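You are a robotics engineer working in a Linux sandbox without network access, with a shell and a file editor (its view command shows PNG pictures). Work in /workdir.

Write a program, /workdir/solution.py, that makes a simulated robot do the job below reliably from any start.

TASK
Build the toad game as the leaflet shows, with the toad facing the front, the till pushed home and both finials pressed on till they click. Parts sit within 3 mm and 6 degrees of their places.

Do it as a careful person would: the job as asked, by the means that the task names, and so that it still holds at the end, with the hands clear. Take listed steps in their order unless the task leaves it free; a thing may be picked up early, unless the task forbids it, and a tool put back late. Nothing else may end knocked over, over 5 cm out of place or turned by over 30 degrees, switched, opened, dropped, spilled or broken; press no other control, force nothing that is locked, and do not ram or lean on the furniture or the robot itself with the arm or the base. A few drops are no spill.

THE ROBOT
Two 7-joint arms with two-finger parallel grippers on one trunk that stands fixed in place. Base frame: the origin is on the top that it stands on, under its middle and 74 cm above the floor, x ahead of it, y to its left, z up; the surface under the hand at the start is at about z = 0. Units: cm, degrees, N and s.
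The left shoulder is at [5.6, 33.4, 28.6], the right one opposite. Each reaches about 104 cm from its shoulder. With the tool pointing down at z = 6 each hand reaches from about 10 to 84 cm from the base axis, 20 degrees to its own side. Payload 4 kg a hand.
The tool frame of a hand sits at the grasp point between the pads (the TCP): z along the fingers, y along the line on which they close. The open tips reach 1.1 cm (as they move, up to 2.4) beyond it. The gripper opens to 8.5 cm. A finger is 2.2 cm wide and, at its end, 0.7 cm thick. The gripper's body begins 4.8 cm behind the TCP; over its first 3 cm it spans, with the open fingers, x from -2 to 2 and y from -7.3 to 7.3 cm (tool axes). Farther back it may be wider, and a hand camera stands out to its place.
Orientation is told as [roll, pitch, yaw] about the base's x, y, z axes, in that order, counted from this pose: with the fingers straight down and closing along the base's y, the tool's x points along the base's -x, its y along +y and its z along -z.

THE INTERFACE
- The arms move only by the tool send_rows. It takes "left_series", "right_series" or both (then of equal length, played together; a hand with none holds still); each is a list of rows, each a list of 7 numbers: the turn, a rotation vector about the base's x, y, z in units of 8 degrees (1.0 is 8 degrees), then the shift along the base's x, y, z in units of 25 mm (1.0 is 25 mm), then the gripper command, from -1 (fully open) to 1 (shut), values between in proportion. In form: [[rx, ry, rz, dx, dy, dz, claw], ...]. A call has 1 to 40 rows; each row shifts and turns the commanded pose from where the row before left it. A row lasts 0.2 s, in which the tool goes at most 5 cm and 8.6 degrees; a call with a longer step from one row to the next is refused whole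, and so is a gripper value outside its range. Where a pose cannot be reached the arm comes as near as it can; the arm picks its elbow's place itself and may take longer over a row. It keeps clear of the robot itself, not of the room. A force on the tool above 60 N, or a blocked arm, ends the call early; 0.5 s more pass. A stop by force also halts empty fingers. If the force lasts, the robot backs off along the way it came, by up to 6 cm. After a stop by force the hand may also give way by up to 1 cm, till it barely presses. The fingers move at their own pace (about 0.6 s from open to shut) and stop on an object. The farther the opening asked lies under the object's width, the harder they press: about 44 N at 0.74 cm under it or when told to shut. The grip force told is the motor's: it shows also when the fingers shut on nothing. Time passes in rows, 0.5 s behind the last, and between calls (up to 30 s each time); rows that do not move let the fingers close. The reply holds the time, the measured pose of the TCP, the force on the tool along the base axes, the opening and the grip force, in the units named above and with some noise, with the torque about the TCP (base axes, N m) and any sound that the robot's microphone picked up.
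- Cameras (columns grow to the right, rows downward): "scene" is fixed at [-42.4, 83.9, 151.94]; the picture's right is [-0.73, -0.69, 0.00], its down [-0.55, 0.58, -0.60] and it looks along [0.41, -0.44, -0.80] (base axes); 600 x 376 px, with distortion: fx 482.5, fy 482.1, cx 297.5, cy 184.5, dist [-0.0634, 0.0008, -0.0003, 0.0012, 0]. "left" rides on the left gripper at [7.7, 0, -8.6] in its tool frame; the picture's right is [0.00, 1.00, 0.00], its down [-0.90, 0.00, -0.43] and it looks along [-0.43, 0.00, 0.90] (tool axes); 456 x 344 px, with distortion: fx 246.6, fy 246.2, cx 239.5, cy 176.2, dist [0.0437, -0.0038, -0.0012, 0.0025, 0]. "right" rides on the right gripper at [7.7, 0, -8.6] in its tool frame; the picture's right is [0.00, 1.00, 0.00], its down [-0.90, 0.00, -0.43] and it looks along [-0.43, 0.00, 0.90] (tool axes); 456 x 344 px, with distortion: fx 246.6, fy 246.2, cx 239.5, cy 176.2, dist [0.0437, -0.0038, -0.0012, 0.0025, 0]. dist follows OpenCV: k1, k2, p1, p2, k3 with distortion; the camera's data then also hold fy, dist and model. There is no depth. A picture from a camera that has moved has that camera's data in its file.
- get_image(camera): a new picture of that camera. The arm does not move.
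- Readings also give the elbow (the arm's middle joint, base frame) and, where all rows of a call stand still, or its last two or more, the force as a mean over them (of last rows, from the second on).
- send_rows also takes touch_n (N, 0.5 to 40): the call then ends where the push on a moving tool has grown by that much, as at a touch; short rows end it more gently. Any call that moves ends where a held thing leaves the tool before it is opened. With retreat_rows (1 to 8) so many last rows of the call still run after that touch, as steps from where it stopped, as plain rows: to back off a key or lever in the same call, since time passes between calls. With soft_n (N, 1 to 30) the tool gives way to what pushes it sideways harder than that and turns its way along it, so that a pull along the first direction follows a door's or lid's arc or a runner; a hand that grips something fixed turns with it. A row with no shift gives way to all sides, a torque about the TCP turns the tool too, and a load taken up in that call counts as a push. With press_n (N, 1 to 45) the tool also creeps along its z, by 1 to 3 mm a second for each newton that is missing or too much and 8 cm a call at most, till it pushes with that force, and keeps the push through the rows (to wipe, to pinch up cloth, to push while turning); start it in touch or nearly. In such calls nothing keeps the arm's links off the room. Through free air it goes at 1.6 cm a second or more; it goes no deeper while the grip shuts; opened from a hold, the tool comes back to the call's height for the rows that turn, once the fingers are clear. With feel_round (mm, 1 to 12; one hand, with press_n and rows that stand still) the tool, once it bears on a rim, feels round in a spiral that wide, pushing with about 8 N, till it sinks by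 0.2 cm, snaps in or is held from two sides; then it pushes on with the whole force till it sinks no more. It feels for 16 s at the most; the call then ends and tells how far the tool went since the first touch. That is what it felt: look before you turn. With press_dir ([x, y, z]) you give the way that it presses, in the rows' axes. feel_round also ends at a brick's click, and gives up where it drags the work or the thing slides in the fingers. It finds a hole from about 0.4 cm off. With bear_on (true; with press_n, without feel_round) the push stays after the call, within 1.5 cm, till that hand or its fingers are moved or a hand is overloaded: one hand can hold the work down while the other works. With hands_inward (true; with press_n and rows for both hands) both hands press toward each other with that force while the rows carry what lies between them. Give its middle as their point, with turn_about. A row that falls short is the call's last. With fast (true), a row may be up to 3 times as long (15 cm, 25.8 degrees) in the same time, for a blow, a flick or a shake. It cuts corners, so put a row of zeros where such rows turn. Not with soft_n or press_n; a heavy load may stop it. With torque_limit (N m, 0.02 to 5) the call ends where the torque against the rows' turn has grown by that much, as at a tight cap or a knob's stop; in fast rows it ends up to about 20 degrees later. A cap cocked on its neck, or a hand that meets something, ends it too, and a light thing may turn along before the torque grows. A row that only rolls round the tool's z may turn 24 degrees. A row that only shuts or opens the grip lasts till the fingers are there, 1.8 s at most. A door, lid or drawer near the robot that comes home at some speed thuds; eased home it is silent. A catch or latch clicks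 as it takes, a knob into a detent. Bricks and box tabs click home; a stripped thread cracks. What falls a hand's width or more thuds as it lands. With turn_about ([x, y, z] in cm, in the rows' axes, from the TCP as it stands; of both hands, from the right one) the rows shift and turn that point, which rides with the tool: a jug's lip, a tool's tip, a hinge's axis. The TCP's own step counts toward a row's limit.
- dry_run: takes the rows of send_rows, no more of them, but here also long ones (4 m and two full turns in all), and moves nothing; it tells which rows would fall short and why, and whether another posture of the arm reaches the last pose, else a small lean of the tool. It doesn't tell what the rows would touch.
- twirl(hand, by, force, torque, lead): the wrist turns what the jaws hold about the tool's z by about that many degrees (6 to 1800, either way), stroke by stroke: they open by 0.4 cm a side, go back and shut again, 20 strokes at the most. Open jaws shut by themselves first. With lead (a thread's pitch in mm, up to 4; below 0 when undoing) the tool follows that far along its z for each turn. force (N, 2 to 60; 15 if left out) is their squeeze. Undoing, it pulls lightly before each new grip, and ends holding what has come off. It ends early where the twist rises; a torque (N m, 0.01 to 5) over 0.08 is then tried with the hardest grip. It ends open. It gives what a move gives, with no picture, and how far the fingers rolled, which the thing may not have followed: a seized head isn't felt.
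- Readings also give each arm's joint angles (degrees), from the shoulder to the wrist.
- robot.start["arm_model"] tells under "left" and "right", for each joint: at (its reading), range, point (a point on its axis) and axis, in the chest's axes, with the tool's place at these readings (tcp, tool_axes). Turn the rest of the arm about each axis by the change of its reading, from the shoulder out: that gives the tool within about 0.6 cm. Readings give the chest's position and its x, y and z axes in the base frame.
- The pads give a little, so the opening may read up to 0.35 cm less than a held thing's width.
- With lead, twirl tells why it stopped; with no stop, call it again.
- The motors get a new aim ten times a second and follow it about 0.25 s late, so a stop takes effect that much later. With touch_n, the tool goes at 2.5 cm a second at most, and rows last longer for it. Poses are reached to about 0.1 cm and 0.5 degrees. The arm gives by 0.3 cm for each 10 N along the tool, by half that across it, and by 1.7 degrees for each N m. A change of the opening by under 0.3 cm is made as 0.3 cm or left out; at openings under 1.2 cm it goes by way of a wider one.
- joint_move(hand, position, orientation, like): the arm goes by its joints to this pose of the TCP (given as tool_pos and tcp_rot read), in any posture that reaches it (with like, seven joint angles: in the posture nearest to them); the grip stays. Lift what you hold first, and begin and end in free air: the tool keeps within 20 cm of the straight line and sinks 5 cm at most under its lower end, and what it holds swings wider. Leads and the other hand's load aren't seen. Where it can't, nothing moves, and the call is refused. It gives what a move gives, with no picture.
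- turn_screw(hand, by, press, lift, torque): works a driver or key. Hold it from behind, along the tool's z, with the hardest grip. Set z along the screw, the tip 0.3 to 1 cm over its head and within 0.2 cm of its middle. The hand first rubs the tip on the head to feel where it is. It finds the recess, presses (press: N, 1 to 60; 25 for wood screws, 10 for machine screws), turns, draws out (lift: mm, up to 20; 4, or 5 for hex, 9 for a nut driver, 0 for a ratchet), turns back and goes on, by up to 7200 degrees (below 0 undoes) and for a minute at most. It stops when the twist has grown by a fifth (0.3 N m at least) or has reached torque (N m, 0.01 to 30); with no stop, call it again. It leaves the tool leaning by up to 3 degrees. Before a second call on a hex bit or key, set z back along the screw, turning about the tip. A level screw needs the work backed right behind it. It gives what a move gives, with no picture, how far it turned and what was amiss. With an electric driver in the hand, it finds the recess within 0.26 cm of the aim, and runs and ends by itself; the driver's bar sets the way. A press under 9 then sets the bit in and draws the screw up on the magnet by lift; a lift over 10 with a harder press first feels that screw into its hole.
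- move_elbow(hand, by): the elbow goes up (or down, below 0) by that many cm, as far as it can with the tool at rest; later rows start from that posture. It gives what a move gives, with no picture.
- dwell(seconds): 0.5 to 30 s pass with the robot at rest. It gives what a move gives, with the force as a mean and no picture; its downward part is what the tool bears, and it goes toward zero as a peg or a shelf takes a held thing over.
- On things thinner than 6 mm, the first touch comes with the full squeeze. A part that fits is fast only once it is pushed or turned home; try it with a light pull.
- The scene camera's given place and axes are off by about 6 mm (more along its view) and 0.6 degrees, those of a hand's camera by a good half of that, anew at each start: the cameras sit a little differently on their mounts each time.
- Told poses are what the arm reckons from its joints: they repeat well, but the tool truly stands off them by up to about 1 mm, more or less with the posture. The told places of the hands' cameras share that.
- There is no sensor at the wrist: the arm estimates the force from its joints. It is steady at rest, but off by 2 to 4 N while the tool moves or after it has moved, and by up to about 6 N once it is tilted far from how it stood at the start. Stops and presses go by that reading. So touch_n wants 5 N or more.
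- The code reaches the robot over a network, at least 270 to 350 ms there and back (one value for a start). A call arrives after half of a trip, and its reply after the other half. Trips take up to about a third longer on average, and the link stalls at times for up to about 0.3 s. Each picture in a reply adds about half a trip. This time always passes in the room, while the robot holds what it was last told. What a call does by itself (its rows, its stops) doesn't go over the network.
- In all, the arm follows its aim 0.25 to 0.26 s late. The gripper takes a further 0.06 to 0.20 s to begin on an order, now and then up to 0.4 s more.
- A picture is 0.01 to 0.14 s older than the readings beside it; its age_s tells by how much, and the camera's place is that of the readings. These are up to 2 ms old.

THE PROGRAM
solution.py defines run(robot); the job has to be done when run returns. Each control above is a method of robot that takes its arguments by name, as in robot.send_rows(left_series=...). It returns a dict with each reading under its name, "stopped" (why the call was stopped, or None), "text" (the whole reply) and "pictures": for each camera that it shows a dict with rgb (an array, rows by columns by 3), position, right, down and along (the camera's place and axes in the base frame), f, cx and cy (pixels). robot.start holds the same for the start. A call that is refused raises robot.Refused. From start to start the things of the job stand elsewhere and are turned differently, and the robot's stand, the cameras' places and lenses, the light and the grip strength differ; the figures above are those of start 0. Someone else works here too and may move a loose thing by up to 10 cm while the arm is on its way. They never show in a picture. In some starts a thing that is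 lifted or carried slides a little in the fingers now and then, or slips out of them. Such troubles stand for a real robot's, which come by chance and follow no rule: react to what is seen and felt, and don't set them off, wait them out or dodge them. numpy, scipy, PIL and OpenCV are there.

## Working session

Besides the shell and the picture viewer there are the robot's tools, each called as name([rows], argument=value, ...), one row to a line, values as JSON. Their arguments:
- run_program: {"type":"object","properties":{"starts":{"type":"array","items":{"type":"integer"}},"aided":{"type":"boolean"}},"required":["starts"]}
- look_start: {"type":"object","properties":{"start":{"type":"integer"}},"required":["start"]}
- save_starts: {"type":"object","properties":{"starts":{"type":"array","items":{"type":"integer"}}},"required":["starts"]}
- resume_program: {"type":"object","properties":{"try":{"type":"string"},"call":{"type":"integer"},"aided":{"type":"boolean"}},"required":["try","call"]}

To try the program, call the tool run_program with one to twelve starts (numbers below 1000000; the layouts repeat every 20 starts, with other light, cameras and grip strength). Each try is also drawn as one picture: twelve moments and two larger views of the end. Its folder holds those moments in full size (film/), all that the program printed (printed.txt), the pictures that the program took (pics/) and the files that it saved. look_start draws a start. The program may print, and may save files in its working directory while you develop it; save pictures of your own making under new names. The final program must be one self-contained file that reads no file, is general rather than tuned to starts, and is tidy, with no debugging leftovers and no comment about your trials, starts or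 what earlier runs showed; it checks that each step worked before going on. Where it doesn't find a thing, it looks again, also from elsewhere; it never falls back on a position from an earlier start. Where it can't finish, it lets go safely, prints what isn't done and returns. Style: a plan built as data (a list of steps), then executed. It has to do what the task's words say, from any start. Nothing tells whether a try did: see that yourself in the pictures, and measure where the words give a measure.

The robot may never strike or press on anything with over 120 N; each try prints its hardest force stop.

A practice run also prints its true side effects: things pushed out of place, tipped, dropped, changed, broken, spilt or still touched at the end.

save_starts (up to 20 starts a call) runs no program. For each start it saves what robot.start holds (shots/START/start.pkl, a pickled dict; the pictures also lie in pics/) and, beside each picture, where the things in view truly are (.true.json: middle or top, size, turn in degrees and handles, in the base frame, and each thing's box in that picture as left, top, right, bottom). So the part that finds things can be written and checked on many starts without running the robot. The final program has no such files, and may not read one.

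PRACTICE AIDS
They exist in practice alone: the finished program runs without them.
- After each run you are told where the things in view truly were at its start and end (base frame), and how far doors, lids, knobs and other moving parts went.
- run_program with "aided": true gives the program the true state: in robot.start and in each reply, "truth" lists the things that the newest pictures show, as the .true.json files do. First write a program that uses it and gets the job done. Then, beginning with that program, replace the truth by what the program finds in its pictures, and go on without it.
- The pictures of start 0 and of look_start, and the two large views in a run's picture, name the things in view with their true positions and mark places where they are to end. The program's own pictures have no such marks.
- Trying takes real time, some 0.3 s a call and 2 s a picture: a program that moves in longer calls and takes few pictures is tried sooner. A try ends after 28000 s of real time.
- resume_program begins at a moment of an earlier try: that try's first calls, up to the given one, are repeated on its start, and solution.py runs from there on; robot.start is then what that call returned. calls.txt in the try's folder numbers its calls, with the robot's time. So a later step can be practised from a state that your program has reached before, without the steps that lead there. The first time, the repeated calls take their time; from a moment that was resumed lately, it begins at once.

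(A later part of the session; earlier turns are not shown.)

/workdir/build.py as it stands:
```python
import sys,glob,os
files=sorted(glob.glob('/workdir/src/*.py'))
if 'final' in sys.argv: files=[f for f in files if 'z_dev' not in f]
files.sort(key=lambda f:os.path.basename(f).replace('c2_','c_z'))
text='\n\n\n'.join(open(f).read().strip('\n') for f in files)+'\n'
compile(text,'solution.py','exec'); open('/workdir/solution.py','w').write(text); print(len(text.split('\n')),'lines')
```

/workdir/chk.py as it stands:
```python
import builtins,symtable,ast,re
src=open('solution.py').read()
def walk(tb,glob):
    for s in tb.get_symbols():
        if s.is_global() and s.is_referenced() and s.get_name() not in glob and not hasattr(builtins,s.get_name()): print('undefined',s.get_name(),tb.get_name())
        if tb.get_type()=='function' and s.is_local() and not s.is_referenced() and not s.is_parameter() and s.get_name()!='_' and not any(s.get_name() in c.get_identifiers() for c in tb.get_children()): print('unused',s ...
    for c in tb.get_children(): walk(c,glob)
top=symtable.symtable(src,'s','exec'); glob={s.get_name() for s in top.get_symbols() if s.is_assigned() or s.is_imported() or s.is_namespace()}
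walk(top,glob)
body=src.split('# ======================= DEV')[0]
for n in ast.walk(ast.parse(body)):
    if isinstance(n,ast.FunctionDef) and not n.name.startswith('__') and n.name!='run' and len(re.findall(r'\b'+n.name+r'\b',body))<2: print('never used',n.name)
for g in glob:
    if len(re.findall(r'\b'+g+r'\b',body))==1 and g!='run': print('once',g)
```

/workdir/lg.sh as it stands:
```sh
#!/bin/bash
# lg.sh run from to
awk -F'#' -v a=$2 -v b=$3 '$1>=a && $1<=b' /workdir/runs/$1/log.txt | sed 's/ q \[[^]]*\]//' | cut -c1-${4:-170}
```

```bash
cd /workdir && ./lg.sh 015_start38 245 480 150 | grep -v -E "track_cabinet|close_in"; grep offset runs/015_start38/log.txt
```

```text
246#130 r transit<dev_transit 15 [33.05 -50.01 35.94] e [-0.05 0.01 0.06] 0.4 F [0 0 -1] g 8.52 
250#131 l transit<dev_transit 13 [37.67 44.59 13.98] e [0.00 0.06 0.07] 0.4 F [-0 0 0] g 8.52 
250#132 LOOK 27 l pick_up<dev_pick 
250#132    gone back wall False [0.36 0.84] 
250#132    measure back wall refine<confirm [-0.03 -0.05 -0.18] sup 0.76
252#133 l set_fingers<pick_up 1 [37.64 44.64 14.08] e [0.03 -0.02 -0.07] 0.3 F [0 0 0] g 2.36 
256#135 l feel<pick_up 13 [37.62 44.57 5.93] e [0.02 0.02 0.12] 0.4 F [2 0 -0] g 2.36 
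258#136 l set_fingers<pick_up 1 [37.63 44.58 5.97] e [-0.00 -0.00 0.02] 0.3 F [2 0 -0] g 0.8 
260#137 l pick_up<dev_pick 4 [37.71 44.60 8.51] e [-0.08 -0.02 -0.03] 0.3 F [0 1 -4] g 0.8 
261#138 l pick_up<dev_pick 4 [37.66 44.58 13.55] e [0.01 0.01 -0.06] 0.3 F [2 -0 -3] g 0.8 
261#139 LOOK 28 l deliver<advance true-est [0.13 0.08 0.04] tilt 0/0.3 yaw 0.0/-0.1
261#139    held back wall moved [0.07 -0.00 0.07] [-0.0 0.4 0.0] sup 0.71 true-est [0.13 0.11 -0.05] tilt 0/0.2 yaw 0.0/-0.1
266#140 l transit<dev_transit 16 [42.44 17.42 23.89] e [-0.02 0.07 0.11] 0.2 F [1 0 -1] g 0.8 
266#141 LOOK 29 l sight<slide_down true-est [-0.01 0.03 -0.17] tilt 1/0.2 yaw 84.0/84.3
266#141    held back wall moved [0.03 0.00 0.00] [-0.0 -0.4 0.0] sup 0.71 true-est [-0.11 0.06 -0.15] tilt 1/0.6 yaw 84.0/84.2
269#142 l feel<thread 6 [42.40 17.72 21.37] e [0.02 -0.04 -0.02] 0.2 F [2 -0 -1] g 0.8 
269#143 LOOK 30 l sight<thread true-est [-0.14 0.08 -0.13] tilt 0/0.2 yaw 84.0/84.2
269#143    held back wall moved [0.00 0.00 0.00] [0.0 0.0 -0.0] sup 0.70 true-est [-0.11 0.09 -0.09] tilt 0/0.2 yaw 84.0/84.2
271#144 l thread<<genexpr> 1 [42.45 17.69 20.67] e [-0.03 -0.06 -0.02] 0.3 F [2 1 0] g 0.8 
280#145 l thread<<genexpr> 40 [42.37 17.58 19.39] e [-0.07 0.06 0.06] 0.2 F [3 -1 -1] g 0.8 
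281#146 l feel<thread 2 [42.42 17.58 18.63] e [-0.00 0.05 0.02] 0.2 F [2 -3 1] g 0.8 
281#147 LOOK 31 l sight<thread true-est [-0.10 0.07 -0.07] tilt 0/0.0 yaw 84.0/84.1
281#147    held back wall moved [0.00 0.00 0.00] [0.0 0.0 -0.0] sup 0.67 true-est [-0.12 0.08 -0.06] tilt 0/0.0 yaw 84.0/84.1
281#147    short_by 6.38 6.38 6.38 
286#148 l feel<slide_down 15 [42.42 17.60 12.16] e [0.03 0.05 -0.71] 0.1 F [2 -2 1] g 0.8 TOUCH
287#149 l feel<slide_down 2 [42.43 17.60 12.16] e [0.02 0.05 -0.71] 0.1 F [1 -2 1] g 0.8 TOUCH
287#149    short_by -0.09 -0.09 -0.08 
288#150 l set_fingers<release 1 [42.44 17.64 12.14] e [-0.01 -0.04 0.02] 0.0 F [2 -0 1] g 2.4 
290#151 l deliver<advance 4 [42.36 17.65 15.18] e [0.07 -0.03 -0.03] 0.0 F [1 -0 -3] g 2.4 
292#152 l deliver<advance 3 [42.41 17.65 24.01] e [-0.01 -0.01 -0.01] 0.1 F [1 1 -1] g 2.4 
293#153 l set_fingers<deliver 1 [42.44 17.64 23.96] e [-0.04 0.00 0.05] 0.0 F [1 1 -1] g 8.52 
293#154 LOOK 32 l deliver<advance 
293#154    advance ======== back wall True (1.7s)
296#155 l transit<dev_transit 2 [42.18 14.03 20.69] e [0.04 -0.05 0.03] 0.4 F [0 1 -0] g 0.0 
297#156 l set_fingers<press 1 [42.19 14.03 20.70] e [0.01 -0.02 0.01] 0.4 F [0 1 -0] g 0.0 
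300#157 l feel<height 10 [42.30 13.98 17.65] e [-0.08 0.00 -0.63] 0.4 F [1 0 1] g 0.0 TOUCH
301#158 l feel<height 2 [42.27 14.00 17.65] e [-0.05 -0.02 -0.63] 0.3 F [1 0 1] g 0.0 TOUCH
303#159 l press<press 6 press_n=12 [42.34 13.97 17.62] e [-0.07 0.03 0.03] 0.1 F [-1 1 14] g 0.0 
304#160 l press<press 1 [42.29 13.96 17.63] e [0.01 0.03 0.66] 0.1 F [1 0 1] g 0.0 
306#161 l feel<height 2 [42.31 13.97 17.62] e [-0.09 0.01 -0.60] 0.1 F [2 -1 -1] g 0.0 TOUCH
307#162 l press<advance 2 [42.22 13.99 19.14] e [0.09 -0.02 -0.02] 0.1 F [2 -1 -3] g 0.0 
308#163 l press<advance 2 [42.15 14.02 24.01] e [0.11 -0.04 -0.01] 0.1 F [2 -0 -2] g 0.0 
308#163    advance ======== back wall True 
308#163 PICK side wall left g [0] 0.8  cost 1.2 open 2.4 [33.9 33.6 4.6] level lean 0
312#164 l transit<dev_transit 13 [35.57 33.65 20.00] e [-0.05 -0.03 0.00] 0.3 F [2 -0 -1] g 8.48 
313#165 l transit<dev_transit 2 [35.55 33.58 13.95] e [-0.03 0.04 0.10] 0.3 F [2 -1 -0] g 8.48 
313#166 LOOK 33 l pick_up<dev_pick 
313#166    measure side wall refine<confirm [-0.07 0.04 -0.20] sup 0.79
316#167 l set_fingers<pick_up 1 [35.58 33.57 13.98] e [-0.05 0.03 0.02] 0.4 F [2 -1 -0] g 2.45 
324#172 l feel<pick_up 11 [35.40 33.70 6.03] e [0.04 -0.04 0.02] 0.3 F [2 0 -0] g 2.45 
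325#173 l set_fingers<pick_up 1 [35.41 33.71 6.04] e [0.01 -0.03 -0.00] 0.3 F [2 0 -0] g 0.8 
327#174 l pick_up<dev_pick 4 [35.37 33.69 8.52] e [0.05 0.00 0.02] 0.3 F [1 1 -3] g 0.8 
328#175 l pick_up<dev_pick 4 [35.45 33.68 13.55] e [-0.06 0.01 -0.02] 0.3 F [1 0 -2] g 0.8 
328#176 LOOK 34 l deliver<advance true-est [0.12 0.08 0.01] tilt 0/0.1 yaw 0.0/0.3
328#176    held side wall moved [0.07 0.00 0.05] [0.0 0.0 0.0] sup 0.59 true-est [0.13 0.10 -0.07] tilt 0/0.2 yaw 0.0/0.3
332#177 l transit<dev_transit 8 [36.36 24.57 23.94] e [-0.04 -0.05 0.06] 0.2 F [1 2 -0] g 0.8 
332#178 LOOK 35 l sight<slide_down true-est [0.11 0.11 -0.08] tilt 1/1.2 yaw -6.0/-5.6
332#178    held side wall moved [0.00 0.00 0.00] [0.0 0.0 0.0] sup 0.70 true-est [0.15 0.13 -0.06] tilt 1/1.1 yaw -6.0/-5.6
336#179 l feel<thread 6 [36.32 24.55 21.43] e [0.04 -0.10 -0.01] 0.2 F [2 1 -2] g 0.8 
336#180 LOOK 36 l sight<thread true-est [0.05 0.09 -0.09] tilt 1/1.2 yaw -6.0/-5.6
336#180    held side wall moved [0.00 0.00 0.00] [0.0 0.0 0.0] sup 0.68 true-est [0.08 0.11 -0.07] tilt 1/1.1 yaw -6.0/-5.6
338#181 l thread<<genexpr> 1 [36.36 24.55 20.68] e [-0.01 -0.10 0.04] 0.1 F [2 0 -0] g 0.8 
346#182 l thread<<genexpr> 40 [36.37 24.48 19.46] e [-0.01 0.09 0.06] 0.2 F [0 -1 -1] g 0.8 
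348#183 l feel<thread 2 [36.39 24.44 18.68] e [-0.04 0.01 0.04] 0.3 F [2 -0 0] g 0.8 
348#184 LOOK 37 l sight<thread true-est [0.08 0.08 -0.04] tilt 1/1.1 yaw -5.0/-5.4
348#184    held side wall moved [0.00 0.00 0.00] [0.0 0.0 0.0] sup 0.70 true-est [0.17 0.09 -0.01] tilt 1/1.0 yaw -5.0/-5.4
348#184    short_by 6.36 6.35 6.38 
350#185 l feel<thread 5 [36.57 24.41 16.36] e [0.01 0.00 0.06] 0.4 F [0 0 -1] g 0.8 
350#186 LOOK 38 l sight<thread true-est [0.11 0.14 -0.06] tilt 1/1.1 yaw -5.0/-5.3
350#186    held side wall moved [0.00 0.00 0.00] [0.0 0.0 0.0] sup 0.70 true-est [0.18 0.16 -0.04] tilt 1/1.0 yaw -5.0/-5.3
352#187 l thread<<genexpr> 1 [36.64 24.39 15.69] e [-0.03 0.02 0.03] 0.5 F [-0 0 -1] g 0.8 
361#188 l thread<<genexpr> 40 [36.51 24.45 14.47] e [0.11 0.08 0.05] 0.3 F [1 -3 -2] g 0.8 
362#189 l feel<thread 2 [36.63 24.41 13.63] e [-0.02 -0.00 0.09] 0.5 F [1 -1 1] g 0.8 
362#190 LOOK 39 l sight<thread true-est [0.05 0.15 -0.09] tilt 1/1.1 yaw -5.0/-5.3
362#190    short_by 1.31 1.30 1.33 
365#191 l feel<slide_down 5 [36.71 24.40 12.22] e [0.01 -0.02 -0.73] 0.4 F [-0 -0 1] g 0.8 TOUCH
366#192 l feel<slide_down 2 [36.72 24.39 12.22] e [0.00 -0.01 -0.73] 0.4 F [0 -1 1] g 0.8 TOUCH
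366#192    short_by -0.07 -0.12 -0.04 
367#193 l set_fingers<release 1 [36.72 24.39 12.21] e [0.00 0.00 0.01] 0.0 F [1 -1 -0] g 2.36 
370#194 l deliver<advance 4 [36.69 24.37 15.23] e [0.03 0.02 -0.02] 0.1 F [1 1 -4] g 2.36 
371#195 l deliver<advance 3 [36.66 24.38 23.97] e [0.05 0.00 0.03] 0.1 F [2 -0 -2] g 2.36 
372#196 l set_fingers<deliver 1 [36.66 24.39 23.96] e [0.02 -0.01 0.02] 0.0 F [2 -0 -2] g 8.52 
372#197 LOOK 40 l deliver<advance 
372#197    advance ======== left side wall True (2.5s)
375#198 l transit<dev_transit 2 [40.18 24.21 19.97] e [0.01 0.02 0.05] 0.4 F [2 0 -1] g 0.0 
376#199 l set_fingers<press 1 [40.18 24.21 19.99] e [0.01 0.01 0.01] 0.3 F [2 0 -1] g 0.0 
379#200 l feel<height 10 [40.17 24.16 16.93] e [0.02 0.07 -0.61] 0.4 F [1 0 0] g 0.0 TOUCH
380#201 l feel<height 2 [40.19 24.19 16.93] e [0.00 0.04 -0.61] 0.3 F [1 -0 -1] g 0.0 TOUCH
383#202 l press<press 6 press_n=12 [40.20 24.12 16.91] e [-0.01 0.07 0.02] 0.1 F [-3 0 13] g 0.0 
384#203 l press<press 1 [40.24 24.22 16.92] e [-0.04 -0.07 0.66] 0.0 F [1 -0 -1] g 0.0 
385#204 l feel<height 2 [40.24 24.22 16.92] e [-0.05 0.01 -0.60] 0.5 F [1 1 -0] g 0.0 TOUCH
386#205 l press<advance 2 [40.21 24.25 18.42] e [0.03 -0.03 0.00] 0.0 F [2 0 -3] g 0.0 
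388#206 l press<advance 2 [40.11 24.22 24.08] e [0.11 0.02 -0.08] 0.2 F [2 -1 -2] g 0.0 
388#206    advance ======== left side wall True 
388#206 PICK side wall left g [0] 0.8  cost 1.2 open 2.4 [33.9 39.2 4.6] level lean 0
390#207 l transit<dev_transit 5 [35.58 39.07 14.10] e [-0.12 0.08 -0.05] 0.3 F [1 -1 -0] g 8.48 
390#208 LOOK 41 l pick_up<dev_pick 
390#208    measure side wall refine<confirm [-0.00 -0.03 1.02] sup 0.49
393#209 l set_fingers<pick_up 1 [35.45 39.12 14.06] e [0.07 -0.01 0.01] 0.2 F [2 -1 -0] g 2.4 
401#214 l feel<pick_up 11 [35.48 39.16 6.02] e [-0.02 -0.01 0.03] 0.4 F [2 0 1] g 2.4 
403#215 l set_fingers<pick_up 1 [35.49 39.17 6.05] e [-0.02 -0.01 -0.02] 0.4 F [2 0 1] g 0.8 
404#216 l pick_up<dev_pick 4 [35.49 39.14 8.57] e [-0.01 0.02 -0.03] 0.4 F [1 1 -3] g 0.8 
406#217 l pick_up<dev_pick 4 [35.42 39.15 13.54] e [0.06 0.00 0.02] 0.4 F [2 -0 -2] g 0.8 
406#218 LOOK 42 l deliver<advance true-est [0.11 0.14 -0.01] tilt 0/0.3 yaw 1.0/0.8
406#218    held side wall moved [0.07 0.00 0.03] [0.0 0.0 0.0] sup 0.66 true-est [0.08 0.17 -0.01] tilt 0/0.3 yaw 1.0/0.8
411#219 l transit<dev_transit 15 [34.48 4.68 23.95] e [-0.02 0.04 0.05] 0.4 F [3 1 -2] g 0.8 
411#220 LOOK 43 l sight<slide_down true-est [0.06 0.14 -0.05] tilt 1/1.0 yaw -6.0/-5.9
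411#220    held side wall moved [0.03 -0.00 0.01] [0.0 -0.5 0.0] sup 0.75 true-est [0.12 0.19 -0.03] tilt 1/0.5 yaw -6.0/-5.8
414#221 l feel<thread 6 [34.40 4.82 21.41] e [0.01 -0.07 0.02] 0.3 F [2 -0 -0] g 0.8 
414#222 LOOK 44 l sight<thread true-est [0.01 0.18 -0.11] tilt 1/0.8 yaw -6.0/-5.9
414#222    held side wall moved [0.00 -0.00 0.03] [-0.0 0.0 0.0] sup 0.69 true-est [0.05 0.21 -0.07] tilt 1/0.8 yaw -6.0/-5.9
416#223 l thread<<genexpr> 1 [34.41 4.82 20.76] e [0.01 -0.07 -0.01] 0.3 F [2 1 1] g 0.8 
425#224 l thread<<genexpr> 40 [34.42 4.82 19.52] e [0.02 0.05 0.03] 0.5 F [1 -2 -1] g 0.8 
426#225 l feel<thread 2 [34.45 4.80 18.72] e [-0.03 -0.05 0.03] 0.3 F [1 -1 1] g 0.8 
426#226 LOOK 45 l sight<thread true-est [0.05 0.16 -0.03] tilt 1/0.8 yaw -6.0/-5.9
426#226    held side wall moved [0.00 -0.00 0.00] [-0.0 0.0 0.0] sup 0.72 true-est [0.05 0.17 -0.02] tilt 1/0.7 yaw -6.0/-5.8
426#226    short_by 6.37 6.35 6.40 
428#227 l feel<thread 5 [34.72 4.71 16.38] e [-0.01 0.01 0.07] 0.4 F [1 1 -1] g 0.8 
428#228 LOOK 46 l sight<thread true-est [0.09 0.16 -0.16] tilt 1/0.7 yaw -6.0/-5.8
428#228    held side wall moved [-0.00 -0.00 0.00] [-0.0 0.0 0.0] sup 0.70 true-est [0.14 0.14 -0.10] tilt 1/0.7 yaw -6.0/-5.7
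430#229 l thread<<genexpr> 1 [34.71 4.71 15.81] e [-0.04 -0.00 -0.06] 0.4 F [2 -0 -1] g 0.8 
439#230 l thread<<genexpr> 40 [34.66 4.73 14.51] e [0.02 0.10 0.04] 0.5 F [0 -1 -1] g 0.8 
441#231 l feel<thread 2 [34.71 4.75 13.71] e [-0.04 -0.04 0.04] 0.5 F [1 -1 -0] g 0.8 
441#232 LOOK 47 l sight<thread true-est [0.00 0.21 -0.03] tilt 1/0.6 yaw -6.0/-5.9
441#232    short_by 1.36 1.32 1.42 
443#233 l feel<slide_down 5 [34.77 4.67 12.23] e [-0.02 0.04 -0.71] 0.5 F [2 -1 0] g 0.8 TOUCH
444#234 l feel<slide_down 2 [34.75 4.67 12.22] e [0.00 0.04 -0.70] 0.3 F [2 -0 0] g 0.8 TOUCH
444#234    short_by -0.11 -0.14 -0.08 
446#235 l set_fingers<release 1 [34.75 4.68 12.22] e [0.00 -0.01 0.00] 0.0 F [2 -0 -0] g 2.36 
447#236 l deliver<advance 4 [34.71 4.73 15.23] e [0.04 -0.05 -0.01] 0.0 F [2 0 -2] g 2.36 
449#237 l deliver<advance 3 [34.66 4.74 24.02] e [0.07 -0.04 -0.02] 0.1 F [2 1 -2] g 2.36 
451#238 l set_fingers<deliver 1 [34.66 4.73 23.97] e [0.04 -0.01 0.04] 0.0 F [2 1 -2] g 8.52 
451#239 LOOK 48 l deliver<advance 
451#239    advance ======== right side wall True (2.5s)
453#240 l transit<dev_transit 2 [38.32 4.54 20.07] e [-0.06 0.02 -0.05] 0.1 F [1 0 -0] g 0.0 
454#241 l set_fingers<press 1 [38.32 4.54 20.07] e [-0.03 0.01 -0.02] 0.1 F [1 0 -0] g 0.0 
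457#242 l feel<height 10 [38.30 4.49 16.92] e [-0.04 0.07 -0.60] 0.1 F [2 1 -0] g 0.0 TOUCH
459#243 l feel<height 2 [38.30 4.49 16.92] e [-0.04 0.07 -0.60] 0.1 F [2 2 -1] g 0.0 TOUCH
461#244 l press<press 6 press_n=12 [38.30 4.44 16.91] e [0.00 0.05 0.01] 0.4 F [-0 3 12] g 0.0 
462#245 l press<press 1 [38.36 4.57 16.92] e [-0.06 -0.10 0.65] 0.3 F [1 0 -2] g 0.0 
463#246 l feel<height 2 [38.34 4.52 16.91] e [-0.08 0.04 -0.59] 0.2 F [1 0 -2] g 0.0 TOUCH
465#247 l press<advance 2 [38.31 4.58 18.42] e [0.03 -0.06 -0.01] 0.0 F [2 1 -3] g 0.0 
466#248 l press<advance 2 [38.31 4.58 24.00] e [0.02 -0.03 0.00] 0.1 F [1 2 -2] g 0.0 
466#248    advance ======== right side wall True 
466#248 PICK finial right g [0] 2.4  cost 3.4 open 4.0 [43.9 -15.9 2.4] level lean 0
471#249 l transit<dev_transit 11 [33.04 50.02 35.99] e [-0.04 -0.02 0.01] 0.2 F [2 -1 -2] g 0.0 
475#250 r transit<dev_transit 13 [43.97 -16.03 11.48] e [-0.07 0.13 -0.06] 0.5 F [-1 -1 -1] g 8.52 
475#251 LOOK 49 r pick_up<dev_pick 
475#251    measure finial refine<confirm [-0.13 -0.01 -4.66] sup 0.97
478#252 r set_fingers<pick_up 1 [43.93 -15.89 11.33] e [0.01 -0.08 0.12] 0.5 F [-1 -1 -1] g 3.96 
667#364    measure toad offset<review [-0.23 0.17 0.47] sup 0.45
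667#364    offset toad 0.29 
667#364    measure mill offset<review [-0.14 0.04 1.41] sup 0.46
667#364    offset mill 0.14 
667#364    measure bridge offset<review [0.07 0.10 -0.21] sup 0.76
667#364    offset bridge 0.12 
667#364    measure bridge offset<review [0.01 -0.01 -1.44] sup 0.79
667#364    offset bridge 0.02 
667#364    measure till offset<review [-0.05 -0.07 0.07] sup 0.88
667#364    offset till 0.08 
```

```bash
cd /workdir && python build.py && python chk.py | head -30; wc -l src/*.py solution.py; ls runs | tail -20
```

```text
2245 lines
unused angles lathe
unused grow lathe
unused pose patches
unused circle cabinet_shape
unused square cabinet_shape
unused middles blobs
unused placing settle
unused logs follow_wall
unused cabinet_pose calibrate
unused pads_pose calibrate
unused deck calibrate
unused known missing
unused shape room
unused rocked layings
unused spot layings
unused tool nudging
unused load crossing_height
unused arm find_cabinet
unused top press
unused shape dev_measure
unused h dev_transit
    86 src/a_base.py
   152 src/b_shape.py
   151 src/c2_parts.py
    65 src/c_models.py
   384 src/d_view.py
   221 src/e_scene.py
    72 src/k_kin.py
   164 src/l_arm.py
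   197 src/m_plan.py
   165 src/n_job.py
   439 src/o_build.py
   138 src/z_dev.py
  2244 solution.py
  4478 total
012_start1
012_start4
013_start0
013_start17
013_start4
013_start6
014_start21
014_start22
014_start23
014_start26
014_start27
014_start29
014_start30
014_start32
014_start34
014_start36
014_start38
014_start39
015_start27
015_start38
```

```bash
cd /workdir && cat src/a_base.py src/b_shape.py src/c_models.py src/c2_parts.py
```

```text
"""Builds the toad game (sapo) with a two-armed robot.

Lengths are in cm, angles in degrees, forces in N; poses are 4 x 4 matrices.
"""
import itertools
from collections import Counter, namedtuple
from contextlib import suppress
from dataclasses import dataclass, replace
from functools import cached_property, lru_cache, partial

import cv2
import numpy as np
from scipy.spatial import ConvexHull
from scipy.spatial.transform import Rotation

# ---------------------------------------------------------------------------
# Poses
# ---------------------------------------------------------------------------

X, Y, Z = np.eye(3)
DOWN = np.diag([-1.0, 1.0, -1.0, 1.0])      # the tool with its fingers straight down
inv = np.linalg.inv


def length(v):
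    return np.linalg.norm(v, axis=-1)


def unit(v):
    v = np.asarray(v, float)
    return v / np.maximum(length(v), 1e-12)[..., None]


def shift(*offset):
    pose = np.eye(4)
    pose[:3, 3] = np.ravel(offset)
    return pose


def turn(axis, angle=1.0):
    pose = np.eye(4)
    pose[:3, :3] = cv2.Rodrigues(np.radians(np.asarray(axis, float) * angle))[0]
    return pose


def about(point, motion):
    """The motion, carried out about a point instead of the origin."""
    return shift(point) @ motion @ shift(-np.asarray(point))


def apply(pose, points):
    return np.asarray(points, float) @ pose[:3, :3].T + pose[:3, 3]


def rotvec(pose):
    return Rotation.from_matrix(pose[:3, :3]).as_rotvec(degrees=True)


def apart(a, b):
    """Distance and angle between two poses."""
    return length(a[:3, 3] - b[:3, 3]), length(rotvec(inv(a) @ b))


def blend(a, b, share):
    pose = turn(rotvec(b @ inv(a)), share) @ a
    pose[:3, 3] = a[:3, 3] + share * (b[:3, 3] - a[:3, 3])
    return pose


def align(a, b):
    """The least turn that takes direction a to direction b."""
    axis = np.cross(unit(a), unit(b))
    if length(axis) < 1e-8:
        return np.eye(4) if np.dot(a, b) > 0 else turn(unit(np.cross(a, [0.3, 0.5, 0.8])), 180)
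    return turn(unit(axis), np.degrees(np.arctan2(length(axis), unit(a) @ unit(b))))


def heading(direction):
    return np.degrees(np.arctan2(direction[1], direction[0]))


def slope(direction):
    """Angle between a direction and the vertical."""
    return np.degrees(np.arccos(np.clip(unit(direction)[2], -1, 1)))


# ---------------------------------------------------------------------------
# Shapes
# ---------------------------------------------------------------------------

def box(xs, ys, zs):
    return np.array(list(itertools.product(xs, ys, zs)), float)


def slab(profile, half):
    """A profile of (x, z) points, drawn out along y."""
    return np.array([(x, y, z) for x, z in profile for y in (-half, half)])


def lathe(profile, sides=16):
    """A profile of (radius, z) points, swept round z."""
    angles = np.linspace(0, 2 * np.pi, sides, endpoint=False)
    grow = 1 + (1 - np.cos(np.pi / sides)) * 2 / 3
    return np.array([(r * grow * np.cos(a), r * grow * np.sin(a), z) for r, z in profile for a in angles])


def ball(middle, radii, sides=14):
    angles = np.linspace(0, np.pi, sides // 2, endpoint=False) + np.pi / sides
    grow = 1 + (1 - np.cos(np.pi / sides)) * 2 / 3
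    return lathe(grow * np.c_[np.sin(angles), np.cos(angles)], sides) * radii + middle


def rod(start, end, radius, sides=10):
    axis = np.subtract(end, start)
    return apply(shift(start) @ align(Z, axis), lathe([(radius, 0), (radius, length(axis))], sides))


def both_sides(*solids):
    return [solid * (side, 1, 1) for solid in solids for side in (-1, 1)]


Body = namedtuple("Body", "shape pose")
Patch = namedtuple("Patch", "colour points normal")
Edges = namedtuple("Edges", "points tangents first second colours")


def mark(colour, outline):
    """A flat patch on a face, its outline counter-clockwise as seen from outside."""
    outline = np.array(outline, float)
    return Patch(colour, outline, unit(np.cross(outline[1] - outline[0], outline[2] - outline[1])))


class Shape:
    """A rigid thing: convex solids, listed by colour, and marks on them. Dark marks are holes."""

    def __init__(self, spacing, marks=(), **solids):
        self.spacing, self.marks = spacing, list(marks)
        self.hulls = [ConvexHull(solid) for group in solids.values() for solid in group]
        self.colours = np.array([colour for colour, group in solids.items() for _ in group])
        self.solids = [Patch(colour, hull.points[hull.vertices], None) for colour, hull in zip(self.colours, self.hulls)]
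        planes = [np.unique(hull.equations.round(5), axis=0) for hull in self.hulls]
        self.planes = np.vstack(planes)
        self.starts = np.cumsum([0] + [len(p) for p in planes[:-1]])
        self.corners = np.vstack([solid.points for solid in self.solids])
        self.low, self.high = self.corners.min(0), self.corners.max(0)
        self.middle = (self.low + self.high) / 2
        self.radius = length(self.corners - self.middle).max()

    def distance(self, points):
        """A lower bound of each point's distance, below zero inside."""
        heights = points @ self.planes[:, :3].T + self.planes[:, 3]
        return np.maximum.reduceat(heights, self.starts, axis=1).min(1)

    def entry(self, eye, targets):
        """At which share of the way from the eye to each target the ray enters, and the colour that it meets."""
        shares = np.full((len(targets), len(self.solids)), np.inf)
        near = length(np.cross(unit(targets - eye), self.middle - eye)) < self.radius
        if near.any():
            rates = ((targets[near] - eye) @ self.planes[:, :3].T + 1e-12).astype(np.float32)
            cuts = -(self.planes[:, :3] @ eye + self.planes[:, 3]).astype(np.float32) / rates
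            enter = np.maximum.reduceat(np.where(rates < 0, cuts, -np.inf), self.starts, axis=1)
            leave = np.minimum.reduceat(np.where(rates > 0, cuts, np.inf), self.starts, axis=1)
            shares[near] = np.where((enter < leave) & (enter > 0), enter, np.inf)
        return shares.min(1), self.colours[shares.argmin(1)]

    def along(self, start, end, first, second, colour):
        count = max(1, round(length(end - start) / self.spacing), min(4, round(length(end - start) / 0.2)))
        return [(start + share * (end - start), unit(end - start), first, second, colour)
                for share in (np.arange(count) + 0.5) / count]

    @cached_property
    def edges(self):
        """Points along the open edges, each with its two faces' normals."""
        rims, rows = [], []
        for hole in self.marks:
            if hole.colour == "dark":
                for start, end in zip(hole.points, np.roll(hole.points, -1, 0)):
                    rims += self.along(start, end, hole.normal, np.cross(hole.normal, unit(end - start)), "rim")
        for hull, solid in zip(self.hulls, self.solids):
            normals = hull.equations[:, :3]
            for face, neighbours in enumerate(hull.neighbors):
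                for corner, other in enumerate(neighbours):
                    if other > face and normals[face] @ normals[other] < 0.99999:
                        start, end = hull.points[np.delete(hull.simplices[face], corner)]
                        rows += self.along(start, end, normals[face], normals[other], solid.colour)
        edges = Edges(*map(np.array, zip(*rims, *rows)))
        ways = edges.first + edges.second, edges.first - edges.second, edges.second - edges.first
        keep = np.all([self.distance(edges.points + 0.02 * unit(way)) > -0.001 for way in ways], axis=0)
        keep[:len(rims)] = True
        return Edges(*(column[keep] for column in edges))

    @cached_property
    def skin(self):
        """Points spread over the surface."""
        points = [self.corners]
        for hull in self.hulls:
            for triangle in hull.points[hull.simplices]:
                steps = int(np.ceil(length(triangle - np.roll(triangle, 1, 0)).max() / self.spacing))
                i, j = np.triu_indices(steps + 1)
                points.append(np.c_[i, j - i, steps - j] @ triangle / steps)
        points = np.vstack(points)
        points = points[np.unique(np.round(points / self.spacing), axis=0, return_index=True)[1]]
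        return points[self.distance(points) > -0.05]


def clearance(movers, obstacles, enough):
    """How far some bodies stay from others; it isn't worked out beyond what is enough."""
    least = enough
    for shape, pose in movers:
        middle = apply(pose, shape.middle)
        for other, place in obstacles:
            if length(apply(place, other.middle) - middle) < shape.radius + other.radius + enough:
                points = apply(inv(place) @ pose, shape.skin)
                points = points[np.all((points > other.low - enough) & (points < other.high + enough), axis=1)]
                least = min(least, other.distance(points).min()) if len(points) else least
    return least


def lowest(shape, pose):
    return apply(pose, shape.corners)[:, 2].min()


def crown(shape, pose):
    """A high point of a body, near its middle."""
    points = apply(pose, shape.skin)
    return points[np.argmax(points[:, 2] - 0.3 * length((points - apply(pose, shape.middle))[:, :2]))]


def patches(bodies):
    """The bodies' solids and marks in their places, in the order in which they cover each other from above."""
    placed = []
    for shape, pose in bodies:
        solids = [solid._replace(points=apply(pose, solid.points)) for solid in shape.solids]
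        placed += sorted(solids, key=lambda solid: solid.points[:, 2].max())
        placed += [Patch(colour, apply(pose, points), pose[:3, :3] @ normal) for colour, points, normal in shape.marks]
    return placed


# ---------------------------------------------------------------------------
# The kit. Each thing's x runs to the right and its y to the back of the game.
# ---------------------------------------------------------------------------

DECK, POST_TOP = 7.0, 15.0
HOLES = [(x, y) for x in (-6, 6) for y in (4.6, 0.2, -4.2)] + [(0, -4.6)]
HOLE_RADIUS = 1.1
RECESSES = [(0, 2.6, 1.88, 1.88)] + [(x, -4.2, 0.38, 0.78) for x in (-7.8, -4.2, 4.2, 7.8)]


def cabinet_shape():
    circle = lathe([(HOLE_RADIUS, DECK)], 20)
    square = np.array([(-1, -1, 0), (1, -1, 0), (1, 1, 0), (-1, 1, 0)])
    holes = ([mark("dark", circle + (x, y, 0)) for x, y in HOLES]
             + [mark("dark", square * (w, d, 0) + (x, y, DECK)) for x, y, w, d in RECESSES])
    low, tall = (DECK, 10.0), (DECK, POST_TOP)
    posts = both_sides(
        box((8.8, 11), (-9, -7.48), low), box((8.8, 9.42), (-7.48, -6.8), low),
        box((10.38, 11), (-7.48, -6.8), low), box((9.48, 11), (7.48, 9), tall),
        box((8.8, 9.48), (8.38, 9), tall), box((8.8, 9.42), (6.8, 7.42), tall),
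        box((10.38, 11), (6.8, 7.48), tall))
    fittings = both_sides(box((1.8, 2.2), (-5.4, -3.8), (DECK, 8.6)), box((1.8, 2.2), (-5.4, -4.95), (8.6, 9.6)),
                          box((1.8, 2.2), (-4.25, -3.8), (8.6, 9.6)), rod((9.9, 7.9, POST_TOP), (9.9, 7.9, 15.8), 0.3))
    return Shape(0.4, holes, cream=[box((-11, 11), (-9, 9), (6.2, DECK))], brass=fittings,
                 green=posts + [box((-11, 11), (-9, 9), (0, 6.2))])


CABINET = cabinet_shape()


def fingertip(gap):
    """How far the fingertips reach beyond the grasp point at this opening."""
    return np.sqrt(5.75 ** 2 - (gap / 2 - 0.57) ** 2) - 3.3


@lru_cache(None)
def gripper_shapes(gap):
    """The fingers and the rest of the hand, in the tool frame."""
    inner, tip = gap / 2, fingertip(gap)

    def link(start, end, width):
        ring = lathe([(0.65, 0)], 8)[:, :2]
        return apply(turn(Z, 90), slab(np.vstack([ring + start, ring + end]), width))

    knuckle, heel = (inner + 0.75, tip - 4.4), (inner + 2.35, tip - 4.9)
    crank = (np.interp(gap, (0, 2.5, 8.5), (5.3, 5.75, 6.25)), np.interp(gap, (0, 2.5, 8.5), (-6.0, -6.7, -8.4)))
    finger = [box((-1.1, 1.1), (inner, inner + 0.7), (tip - 3.75, tip)),
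              box((-0.8, 0.8), (inner + 0.6, inner + 1.3), (tip - 4.4, tip - 0.7))]
    links = [link(knuckle, (1.32, -7.6), 1.95), link(knuckle, heel, 1.4), link(heel, crank, 1.4),
             link(crank, (3.1, -8.3), 1.0)]
    rest = [apply(turn(Z, 90), slab([(-2, -4.7), (2, -4.7), (4.1, -8), (-4.1, -8), (3.7, -10), (-3.7, -10)], 1.6)),
            lathe([(3.8, -9.8), (3.8, -22)], 12), lathe([(4.7, -22), (4.7, -35)], 12),
            box((-5.6, -3.3), (-1.8, 1.8), (-11.7, -8.1)), box((3.5, 8.1), (-4.8, 4.8), (-16.5, -13.6)),
            slab([(6.4, -9.0), (8.8, -8.0), (9.8, -10.3), (7.4, -11.3), (3.5, -12.3), (3.5, -11.3)], 1.8)]

    def pair(solids):
        return [solid * (1, side, 1) for solid in solids for side in (-1, 1)]

    return Shape(0.35, black=pair(finger)), Shape(0.9, black=pair(links) + rest)


# The light flanks of the open fingers' pads, which face the hand's camera.
PADS = Shape(0.2, pad=[box((1.099, 1.1), (4.468 * side, 4.962 * side), (-2.575, 0.84)) for side in (-1, 1)])


def toad_shape():
    head = apply(shift(0, -0.7, 4.6) @ turn(X, -25), ball((0, 0, 0), (1.3, 1.3, 0.5)))
    return Shape(0.2, brass=[box((-1.8, 1.8), (-1.8, 1.8), (0, 1.4)), ball((0, 0.55, 2.7), (1.5, 1.5, 1.25)),
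                             ball((0, -0.95, 3.35), (1.4, 1.35, 0.33)), head,
                             *both_sides(ball((0.82, -0.1, 5.05), 0.32), ball((1.35, 0.8, 2), (0.45, 1, 0.58)),
                                         rod((1.3, -1.3, 1.4), (1.1, -0.8, 3), 0.28, 6))],
                 grey=[ball((0, -0.6, 3.9), (1.1, 1.1, 0.5))])


def mill_shape():
    blade = box((-1.68, 1.68), (-1.45, 1.45), (-0.1, 0.1))
    return Shape(0.2, brass=[rod((-2.7, 0, 0), (2.7, 0, 0), 0.23), apply(turn(X, 45), blade),
                             apply(turn(X, -45), blade)])


def bridge_shape():
    spokes = [np.array([np.cos(a), np.sin(a)]) for a in np.radians(np.arange(0, 181, 30))]
    arch = [slab([radius * spoke + (0, 1.7) for spoke in pair for radius in (1.5, 2.1)], 0.7)
            for pair in zip(spokes, spokes[1:])]
    return Shape(0.2, brass=both_sides(box((1.5, 2.1), (-0.7, 0.7), (0, 1.7))) + arch)


def finial_shape():
    return Shape(0.2, brass=[lathe([(1.2, 0), (1.2, 1.1)], 24), lathe([(0.55, 1.1), (0.55, 1.8)], 12),
                             ball((0, 0, 2.35), 0.9, 20)])


def till_shape():
    frame = [box((-5, 5), (0, 6), (0, 0.3)), box((-5, 5), (5.6, 6), (0.3, 2.3)), box((-5, 5), (0, 0.4), (0.3, 2.3)),
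             *both_sides(box((4.6, 5), (0.4, 5.6), (0.3, 2.3)), box((1.5, 1.85), (0.4, 5.6), (0.3, 2.3)))]
    plate = [box((-5.6, 5.6), (-0.6, 0), zs) for zs in ((0, 2.29), (2.29, 3))]
    front = mark("red", [(-5.6, -0.6, 0), (5.6, -0.6, 0), (5.6, -0.6, 3), (-5.6, -0.6, 3)])
    return Shape(0.3, [front], wood=frame, red=plate, brass=[box((-0.8, 0.8), (-2.6, -0.6), (0.9, 2.1))])


def back_wall_shape():
    top = [(x, 8.3 - 0.65 * (x / 9.4) ** 2) for x in np.linspace(-9.4, 9.4, 9)]
    return Shape(0.4, red=[slab(top + [(9.4, 0), (-9.4, 0)], 0.4)])


def side_wall_shape():
    return Shape(0.4, red=[slab([(-7.4, 0), (7.4, 0), (7.4, 7.6), (5, 7.6), (-7.4, 2.85)], 0.4)])


TOAD, MILL, BRIDGE, FINIAL, TILL = toad_shape(), mill_shape(), bridge_shape(), finial_shape(), till_shape()
BACK_WALL, SIDE_WALL = back_wall_shape(), side_wall_shape()
BOARD = Shape(0.6, tray=[box((-10, 10), (-11.5, 11.5), (0, 0.8)), box((-10, 10), (11, 11.5), (0.8, 2))])
RACK = Shape(0.6, tray=[box((-11, 11), (-8.5, 8.5), (0, 0.8))]
             + both_sides(*[box((3.2, 5.8), (y + 0.45 * s, y + 0.9 * s), (0.8, 2.2)) for y in (-5.5, 0, 5.5) for s in (-1, 1)]))
LEAFLET = Shape(1.5, paper=[apply(turn(Z, 90), slab([(-9.65, 0), (9.65, 26.5), (9.65, 0)], 21))])
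STAND = Shape(1.5, black=[lathe([(4.5, 0), (4.5, 8)]), box((-9, 5), (-2.6, 2.6), (6, 9)), rod((0, 0, 8), (-5, 0, 60), 2.5),
                          *[lathe([(5.6, 0), (5.6, 35)]) + (6, y, 0) for y in (-33, 33)]])


def resting(shape, rotation):
    """The pose in which a shape, so turned, stands on z = 0 with its middle over the origin."""
    middle = apply(rotation, shape.middle)
    return shift(-middle[0], -middle[1], -apply(rotation, shape.corners)[:, 2].min()) @ rotation


# A rough grip serves to set a part down or to hand it over, never to bring it into its seat.
Grip = namedtuple("Grip", "tool width effort rough")


def grips(pinch, across, width, bite, leans=(0,), rolls=(0, 180), effort=0.0, rough=False):
    """Tool poses in a part's frame. The pads close on the pinch point; their tips pass it by the bite."""
    tools = [shift(pinch) @ turn(across, lean) @ align(Y, across) @ DOWN @ turn(Z, roll)
             for lean in leans for roll in rolls]
    return [Grip(tool @ shift(0, 0, bite - fingertip(width)), width, effort, rough) for tool in tools]


def rough_grips(pinch, across, width, bite, leans, effort=1.0):
    return grips(pinch, across, width, bite, leans, effort=effort, rough=True)


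def wall_grips(shape, x, z):
    """Grips by the faces: so far off the middle that the hand's camera sees the nearer end, and rough ones all round."""
    found = grips((x, 0, z), Y, 0.8, 1.2, rolls=[180]) + grips((x, 0, z + 0.8), Y, 0.8, 1.2, rolls=[180], effort=1)
    for lean in range(0, 360, 45):
        outside = shape.middle + 20 * turn(Y, lean)[:3, 2]
        depth = 20 * shape.entry(outside, shape.middle[None])[0][0] + 1.2
        found += rough_grips(outside - depth * turn(Y, lean)[:3, 2], Y, 0.8, 0.8, [lean], 2)
    return found


SAME, HALF_TURN = np.eye(4), turn(Z, 180)
STEEP = [lean for lean in range(-165, 181, 15) if abs(lean) > 15]


@dataclass(eq=False)
class Kind:
    name: str
    shape: Shape
    colours: list                       # the colours by which it is found
    rests: tuple = ((SAME, 360),)       # the ways it can lie, upright first, each with its range of headings
    grips: tuple = ()
    twins: tuple = (SAME,)              # the turns that leave it the same
    count: int = 1
    steady: float = 0                   # the tilt from which it rocks back upright


FURNISHING = {kind.name: kind for kind in [
    Kind("cabinet", CABINET, ["cream", "dark", "green"]), Kind("board", BOARD, ["tray"], [(SAME, 180)]),
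    Kind("rack", RACK, ["tray"], [(SAME, 180)]), Kind("leaflet", LEAFLET, ["paper"])]}
KINDS = {kind.name: kind for kind in [
    Kind("toad", TOAD, ["brass"], steady=10,
         rests=[(turn(*tilt), 360) for tilt in ((X, 0), (X, -86), (X, 80), (Y, 90), (Y, -90))],
         grips=grips((0, 0, 1.4), X, 3.6, 0.62, (0, -15, 15)) + rough_grips((0, 0, 1.4), X, 3.6, 0.4, STEEP)
         + rough_grips((1.2, 0, 1.3), Y, 3.6, 0.45, (45, 90, 135)) + rough_grips((-1.2, 0, 1.3), Y, 3.6, 0.45, (-45, -90, -135))),
    Kind("mill", MILL, ["brass"], [(SAME, 180)], twins=[turn(X, angle) @ half for angle in range(0, 360, 90) for half in (SAME, HALF_TURN)],
         grips=grips((0, 0, 0), X, 5.4, 0.85) + grips((0, 0, 0), X, 5.4, 0.6, (0, -15, 15), effort=0.5)
         + grips((0, 0, 0), Y, 2.2, 0.3, effort=2) + rough_grips((0, 0, 0), X, 5.4, 0.4, (30, 45, 60))
         + rough_grips((0.6, 0, 0.4), Y, 2.2, 0.3, (45, 90))),
    Kind("bridge", BRIDGE, ["brass"], [(SAME, 180), (turn(X, 90), 360)], twins=[SAME, HALF_TURN], count=2,
         grips=grips((0, 0, 3.4), Y, 1.4, 1.2, (0, -15, 15)) + grips((0, 0, 3.4), Y, 1.4, 0.3, effort=1.5)
         + grips((0, 0, 1.3), X, 4.2, 0.4, (0, -15, 15), effort=2) + rough_grips((0, 0.45, 1.1), X, 4.2, 0.25, (-38, -45, -52, -135))
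         + rough_grips((0, 0, 1.1), X, 4.2, 0.5, (-90, 180)) + rough_grips((1.8, 0, 1.9), Y, 1.4, 0.6, (45, 90, 135))
         + rough_grips((0, 0, 1.9), Z, 3.8, 0.5, [180], 2)),
    Kind("back wall", BACK_WALL, ["red"], [(SAME, 180), (turn(X, 90), 360)], twins=[SAME, HALF_TURN],
         grips=wall_grips(BACK_WALL, 3.8, 4) + rough_grips((8.3, 0, 3.96), Z, 7.92, 0.3, (0, 180))),
    Kind("side wall", SIDE_WALL, ["red"], [(SAME, 360), (turn(X, 90), 360), (turn(X, -90), 360)], count=2,
         grips=wall_grips(SIDE_WALL, 1.6, 4) + rough_grips((-6.3, 0, 1.84), Z, 3.68, 0.3, (0, 180))
         + rough_grips((6.2, 0, 3.8), Z, 7.6, 0.3, (0, 180))),
    Kind("finial", FINIAL, ["brass"], [(SAME, 1), (turn(X, 101), 360)], count=2, steady=20,
         twins=[turn(Z, angle) for angle in range(0, 360, 30)],
         grips=grips((0, 0, 0.65), X, 2.4, 0.45) + rough_grips((0, 0, 0.8), X, 2.4, 0.4, (-58, -65))
         + rough_grips((0, 0, 0.8), X, 2.4, 0.4, (-30, -73, -100, -140), 3) + rough_grips((0, 0, 1.63), Z, 3.25, 0.3, [180], 3)
         + rough_grips((0, 1, 0.55), Z, 1.1, 0.2, [180], 3)),
    Kind("till", TILL, ["red", "brass"], [(SAME, 360), (turn(X, -90), 360), (turn(X, 173.5), 360)],
         grips=grips((0, -2.3, 1.5), X, 1.6, 0.65, (0, -8, 12), [0]) + rough_grips((0, 3, 2), X, 3.7, 0.5, range(-30, 31, 15))
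         + rough_grips((0, -1.9, 1.5), X, 1.6, 0.4, (0, 45, 90, 135, 180), 2) + rough_grips((0, -1.9, 1.5), Z, 1.2, 0.4, (-45, 0, 45), 2)
         + rough_grips((3.4, 2.7, 1.3), Y, 6.6, 0.3, (0, 45, 90, 180), 3) + rough_grips((-3.4, 2.7, 1.3), Y, 6.6, 0.3, (0, -45, -90, 180), 3))]}

# seat:   the part's place in the cabinet's frame
# insert: how the hand brings it there
# finish: what makes it fast once the hand has let go
# gates:  where, counted from the seat, it enters a socket, a groove or an opening
# beside: a shift that sets a small part on the rim instead, to feel how deep it lies in the fingers
Step = namedtuple("Step", "name kind seat insert finish gates beside", defaults=[None])
SOCKET, PIN, SIDE_GROOVES = [(0, 0, 0.6)], [(0, 0, 0.8)], [(0, -0.25, 8), (0, 0, 3)]
PLAN = [Step(name, KINDS[kind], *rest) for name, kind, *rest in [
    ("toad", "toad", shift(0, 2.6, 6.4), "set in", None, SOCKET, (0.6, 0.6, 0)),
    ("mill", "mill", shift(0, -4.6, 8.8), "set in", None, [(0, 0, 1.03)], (0, 0.58, 0)),
    ("left bridge", "bridge", shift(-6, -4.2, 6.4), "set in", None, SOCKET, (0, 0.6, 0)),
    ("right bridge", "bridge", shift(6, -4.2, 6.4), "set in", None, SOCKET, (0, 0.6, 0)),
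    ("back wall", "back wall", shift(0, 7.9, DECK), "slide down", "press down", [(0, 0, 8)]),
    ("left side wall", "side wall", shift(-9.9, 0, DECK) @ turn(Z, 90), "slide down", "press down", SIDE_GROOVES),
    ("right side wall", "side wall", shift(9.9, 0, DECK) @ turn(Z, 90), "slide down", "press down", SIDE_GROOVES),
    ("left finial", "finial", shift(-9.9, 7.9, POST_TOP), "set in", "click on", PIN, (0, 0.6, 0)),
    ("right finial", "finial", shift(9.9, 7.9, POST_TOP), "set in", "click on", PIN, (0, 0.6, 0)),
    ("till", "till", shift(0, -9, 1.5), "slide in", "push home", [(0, -6, 0.2)])]]
```

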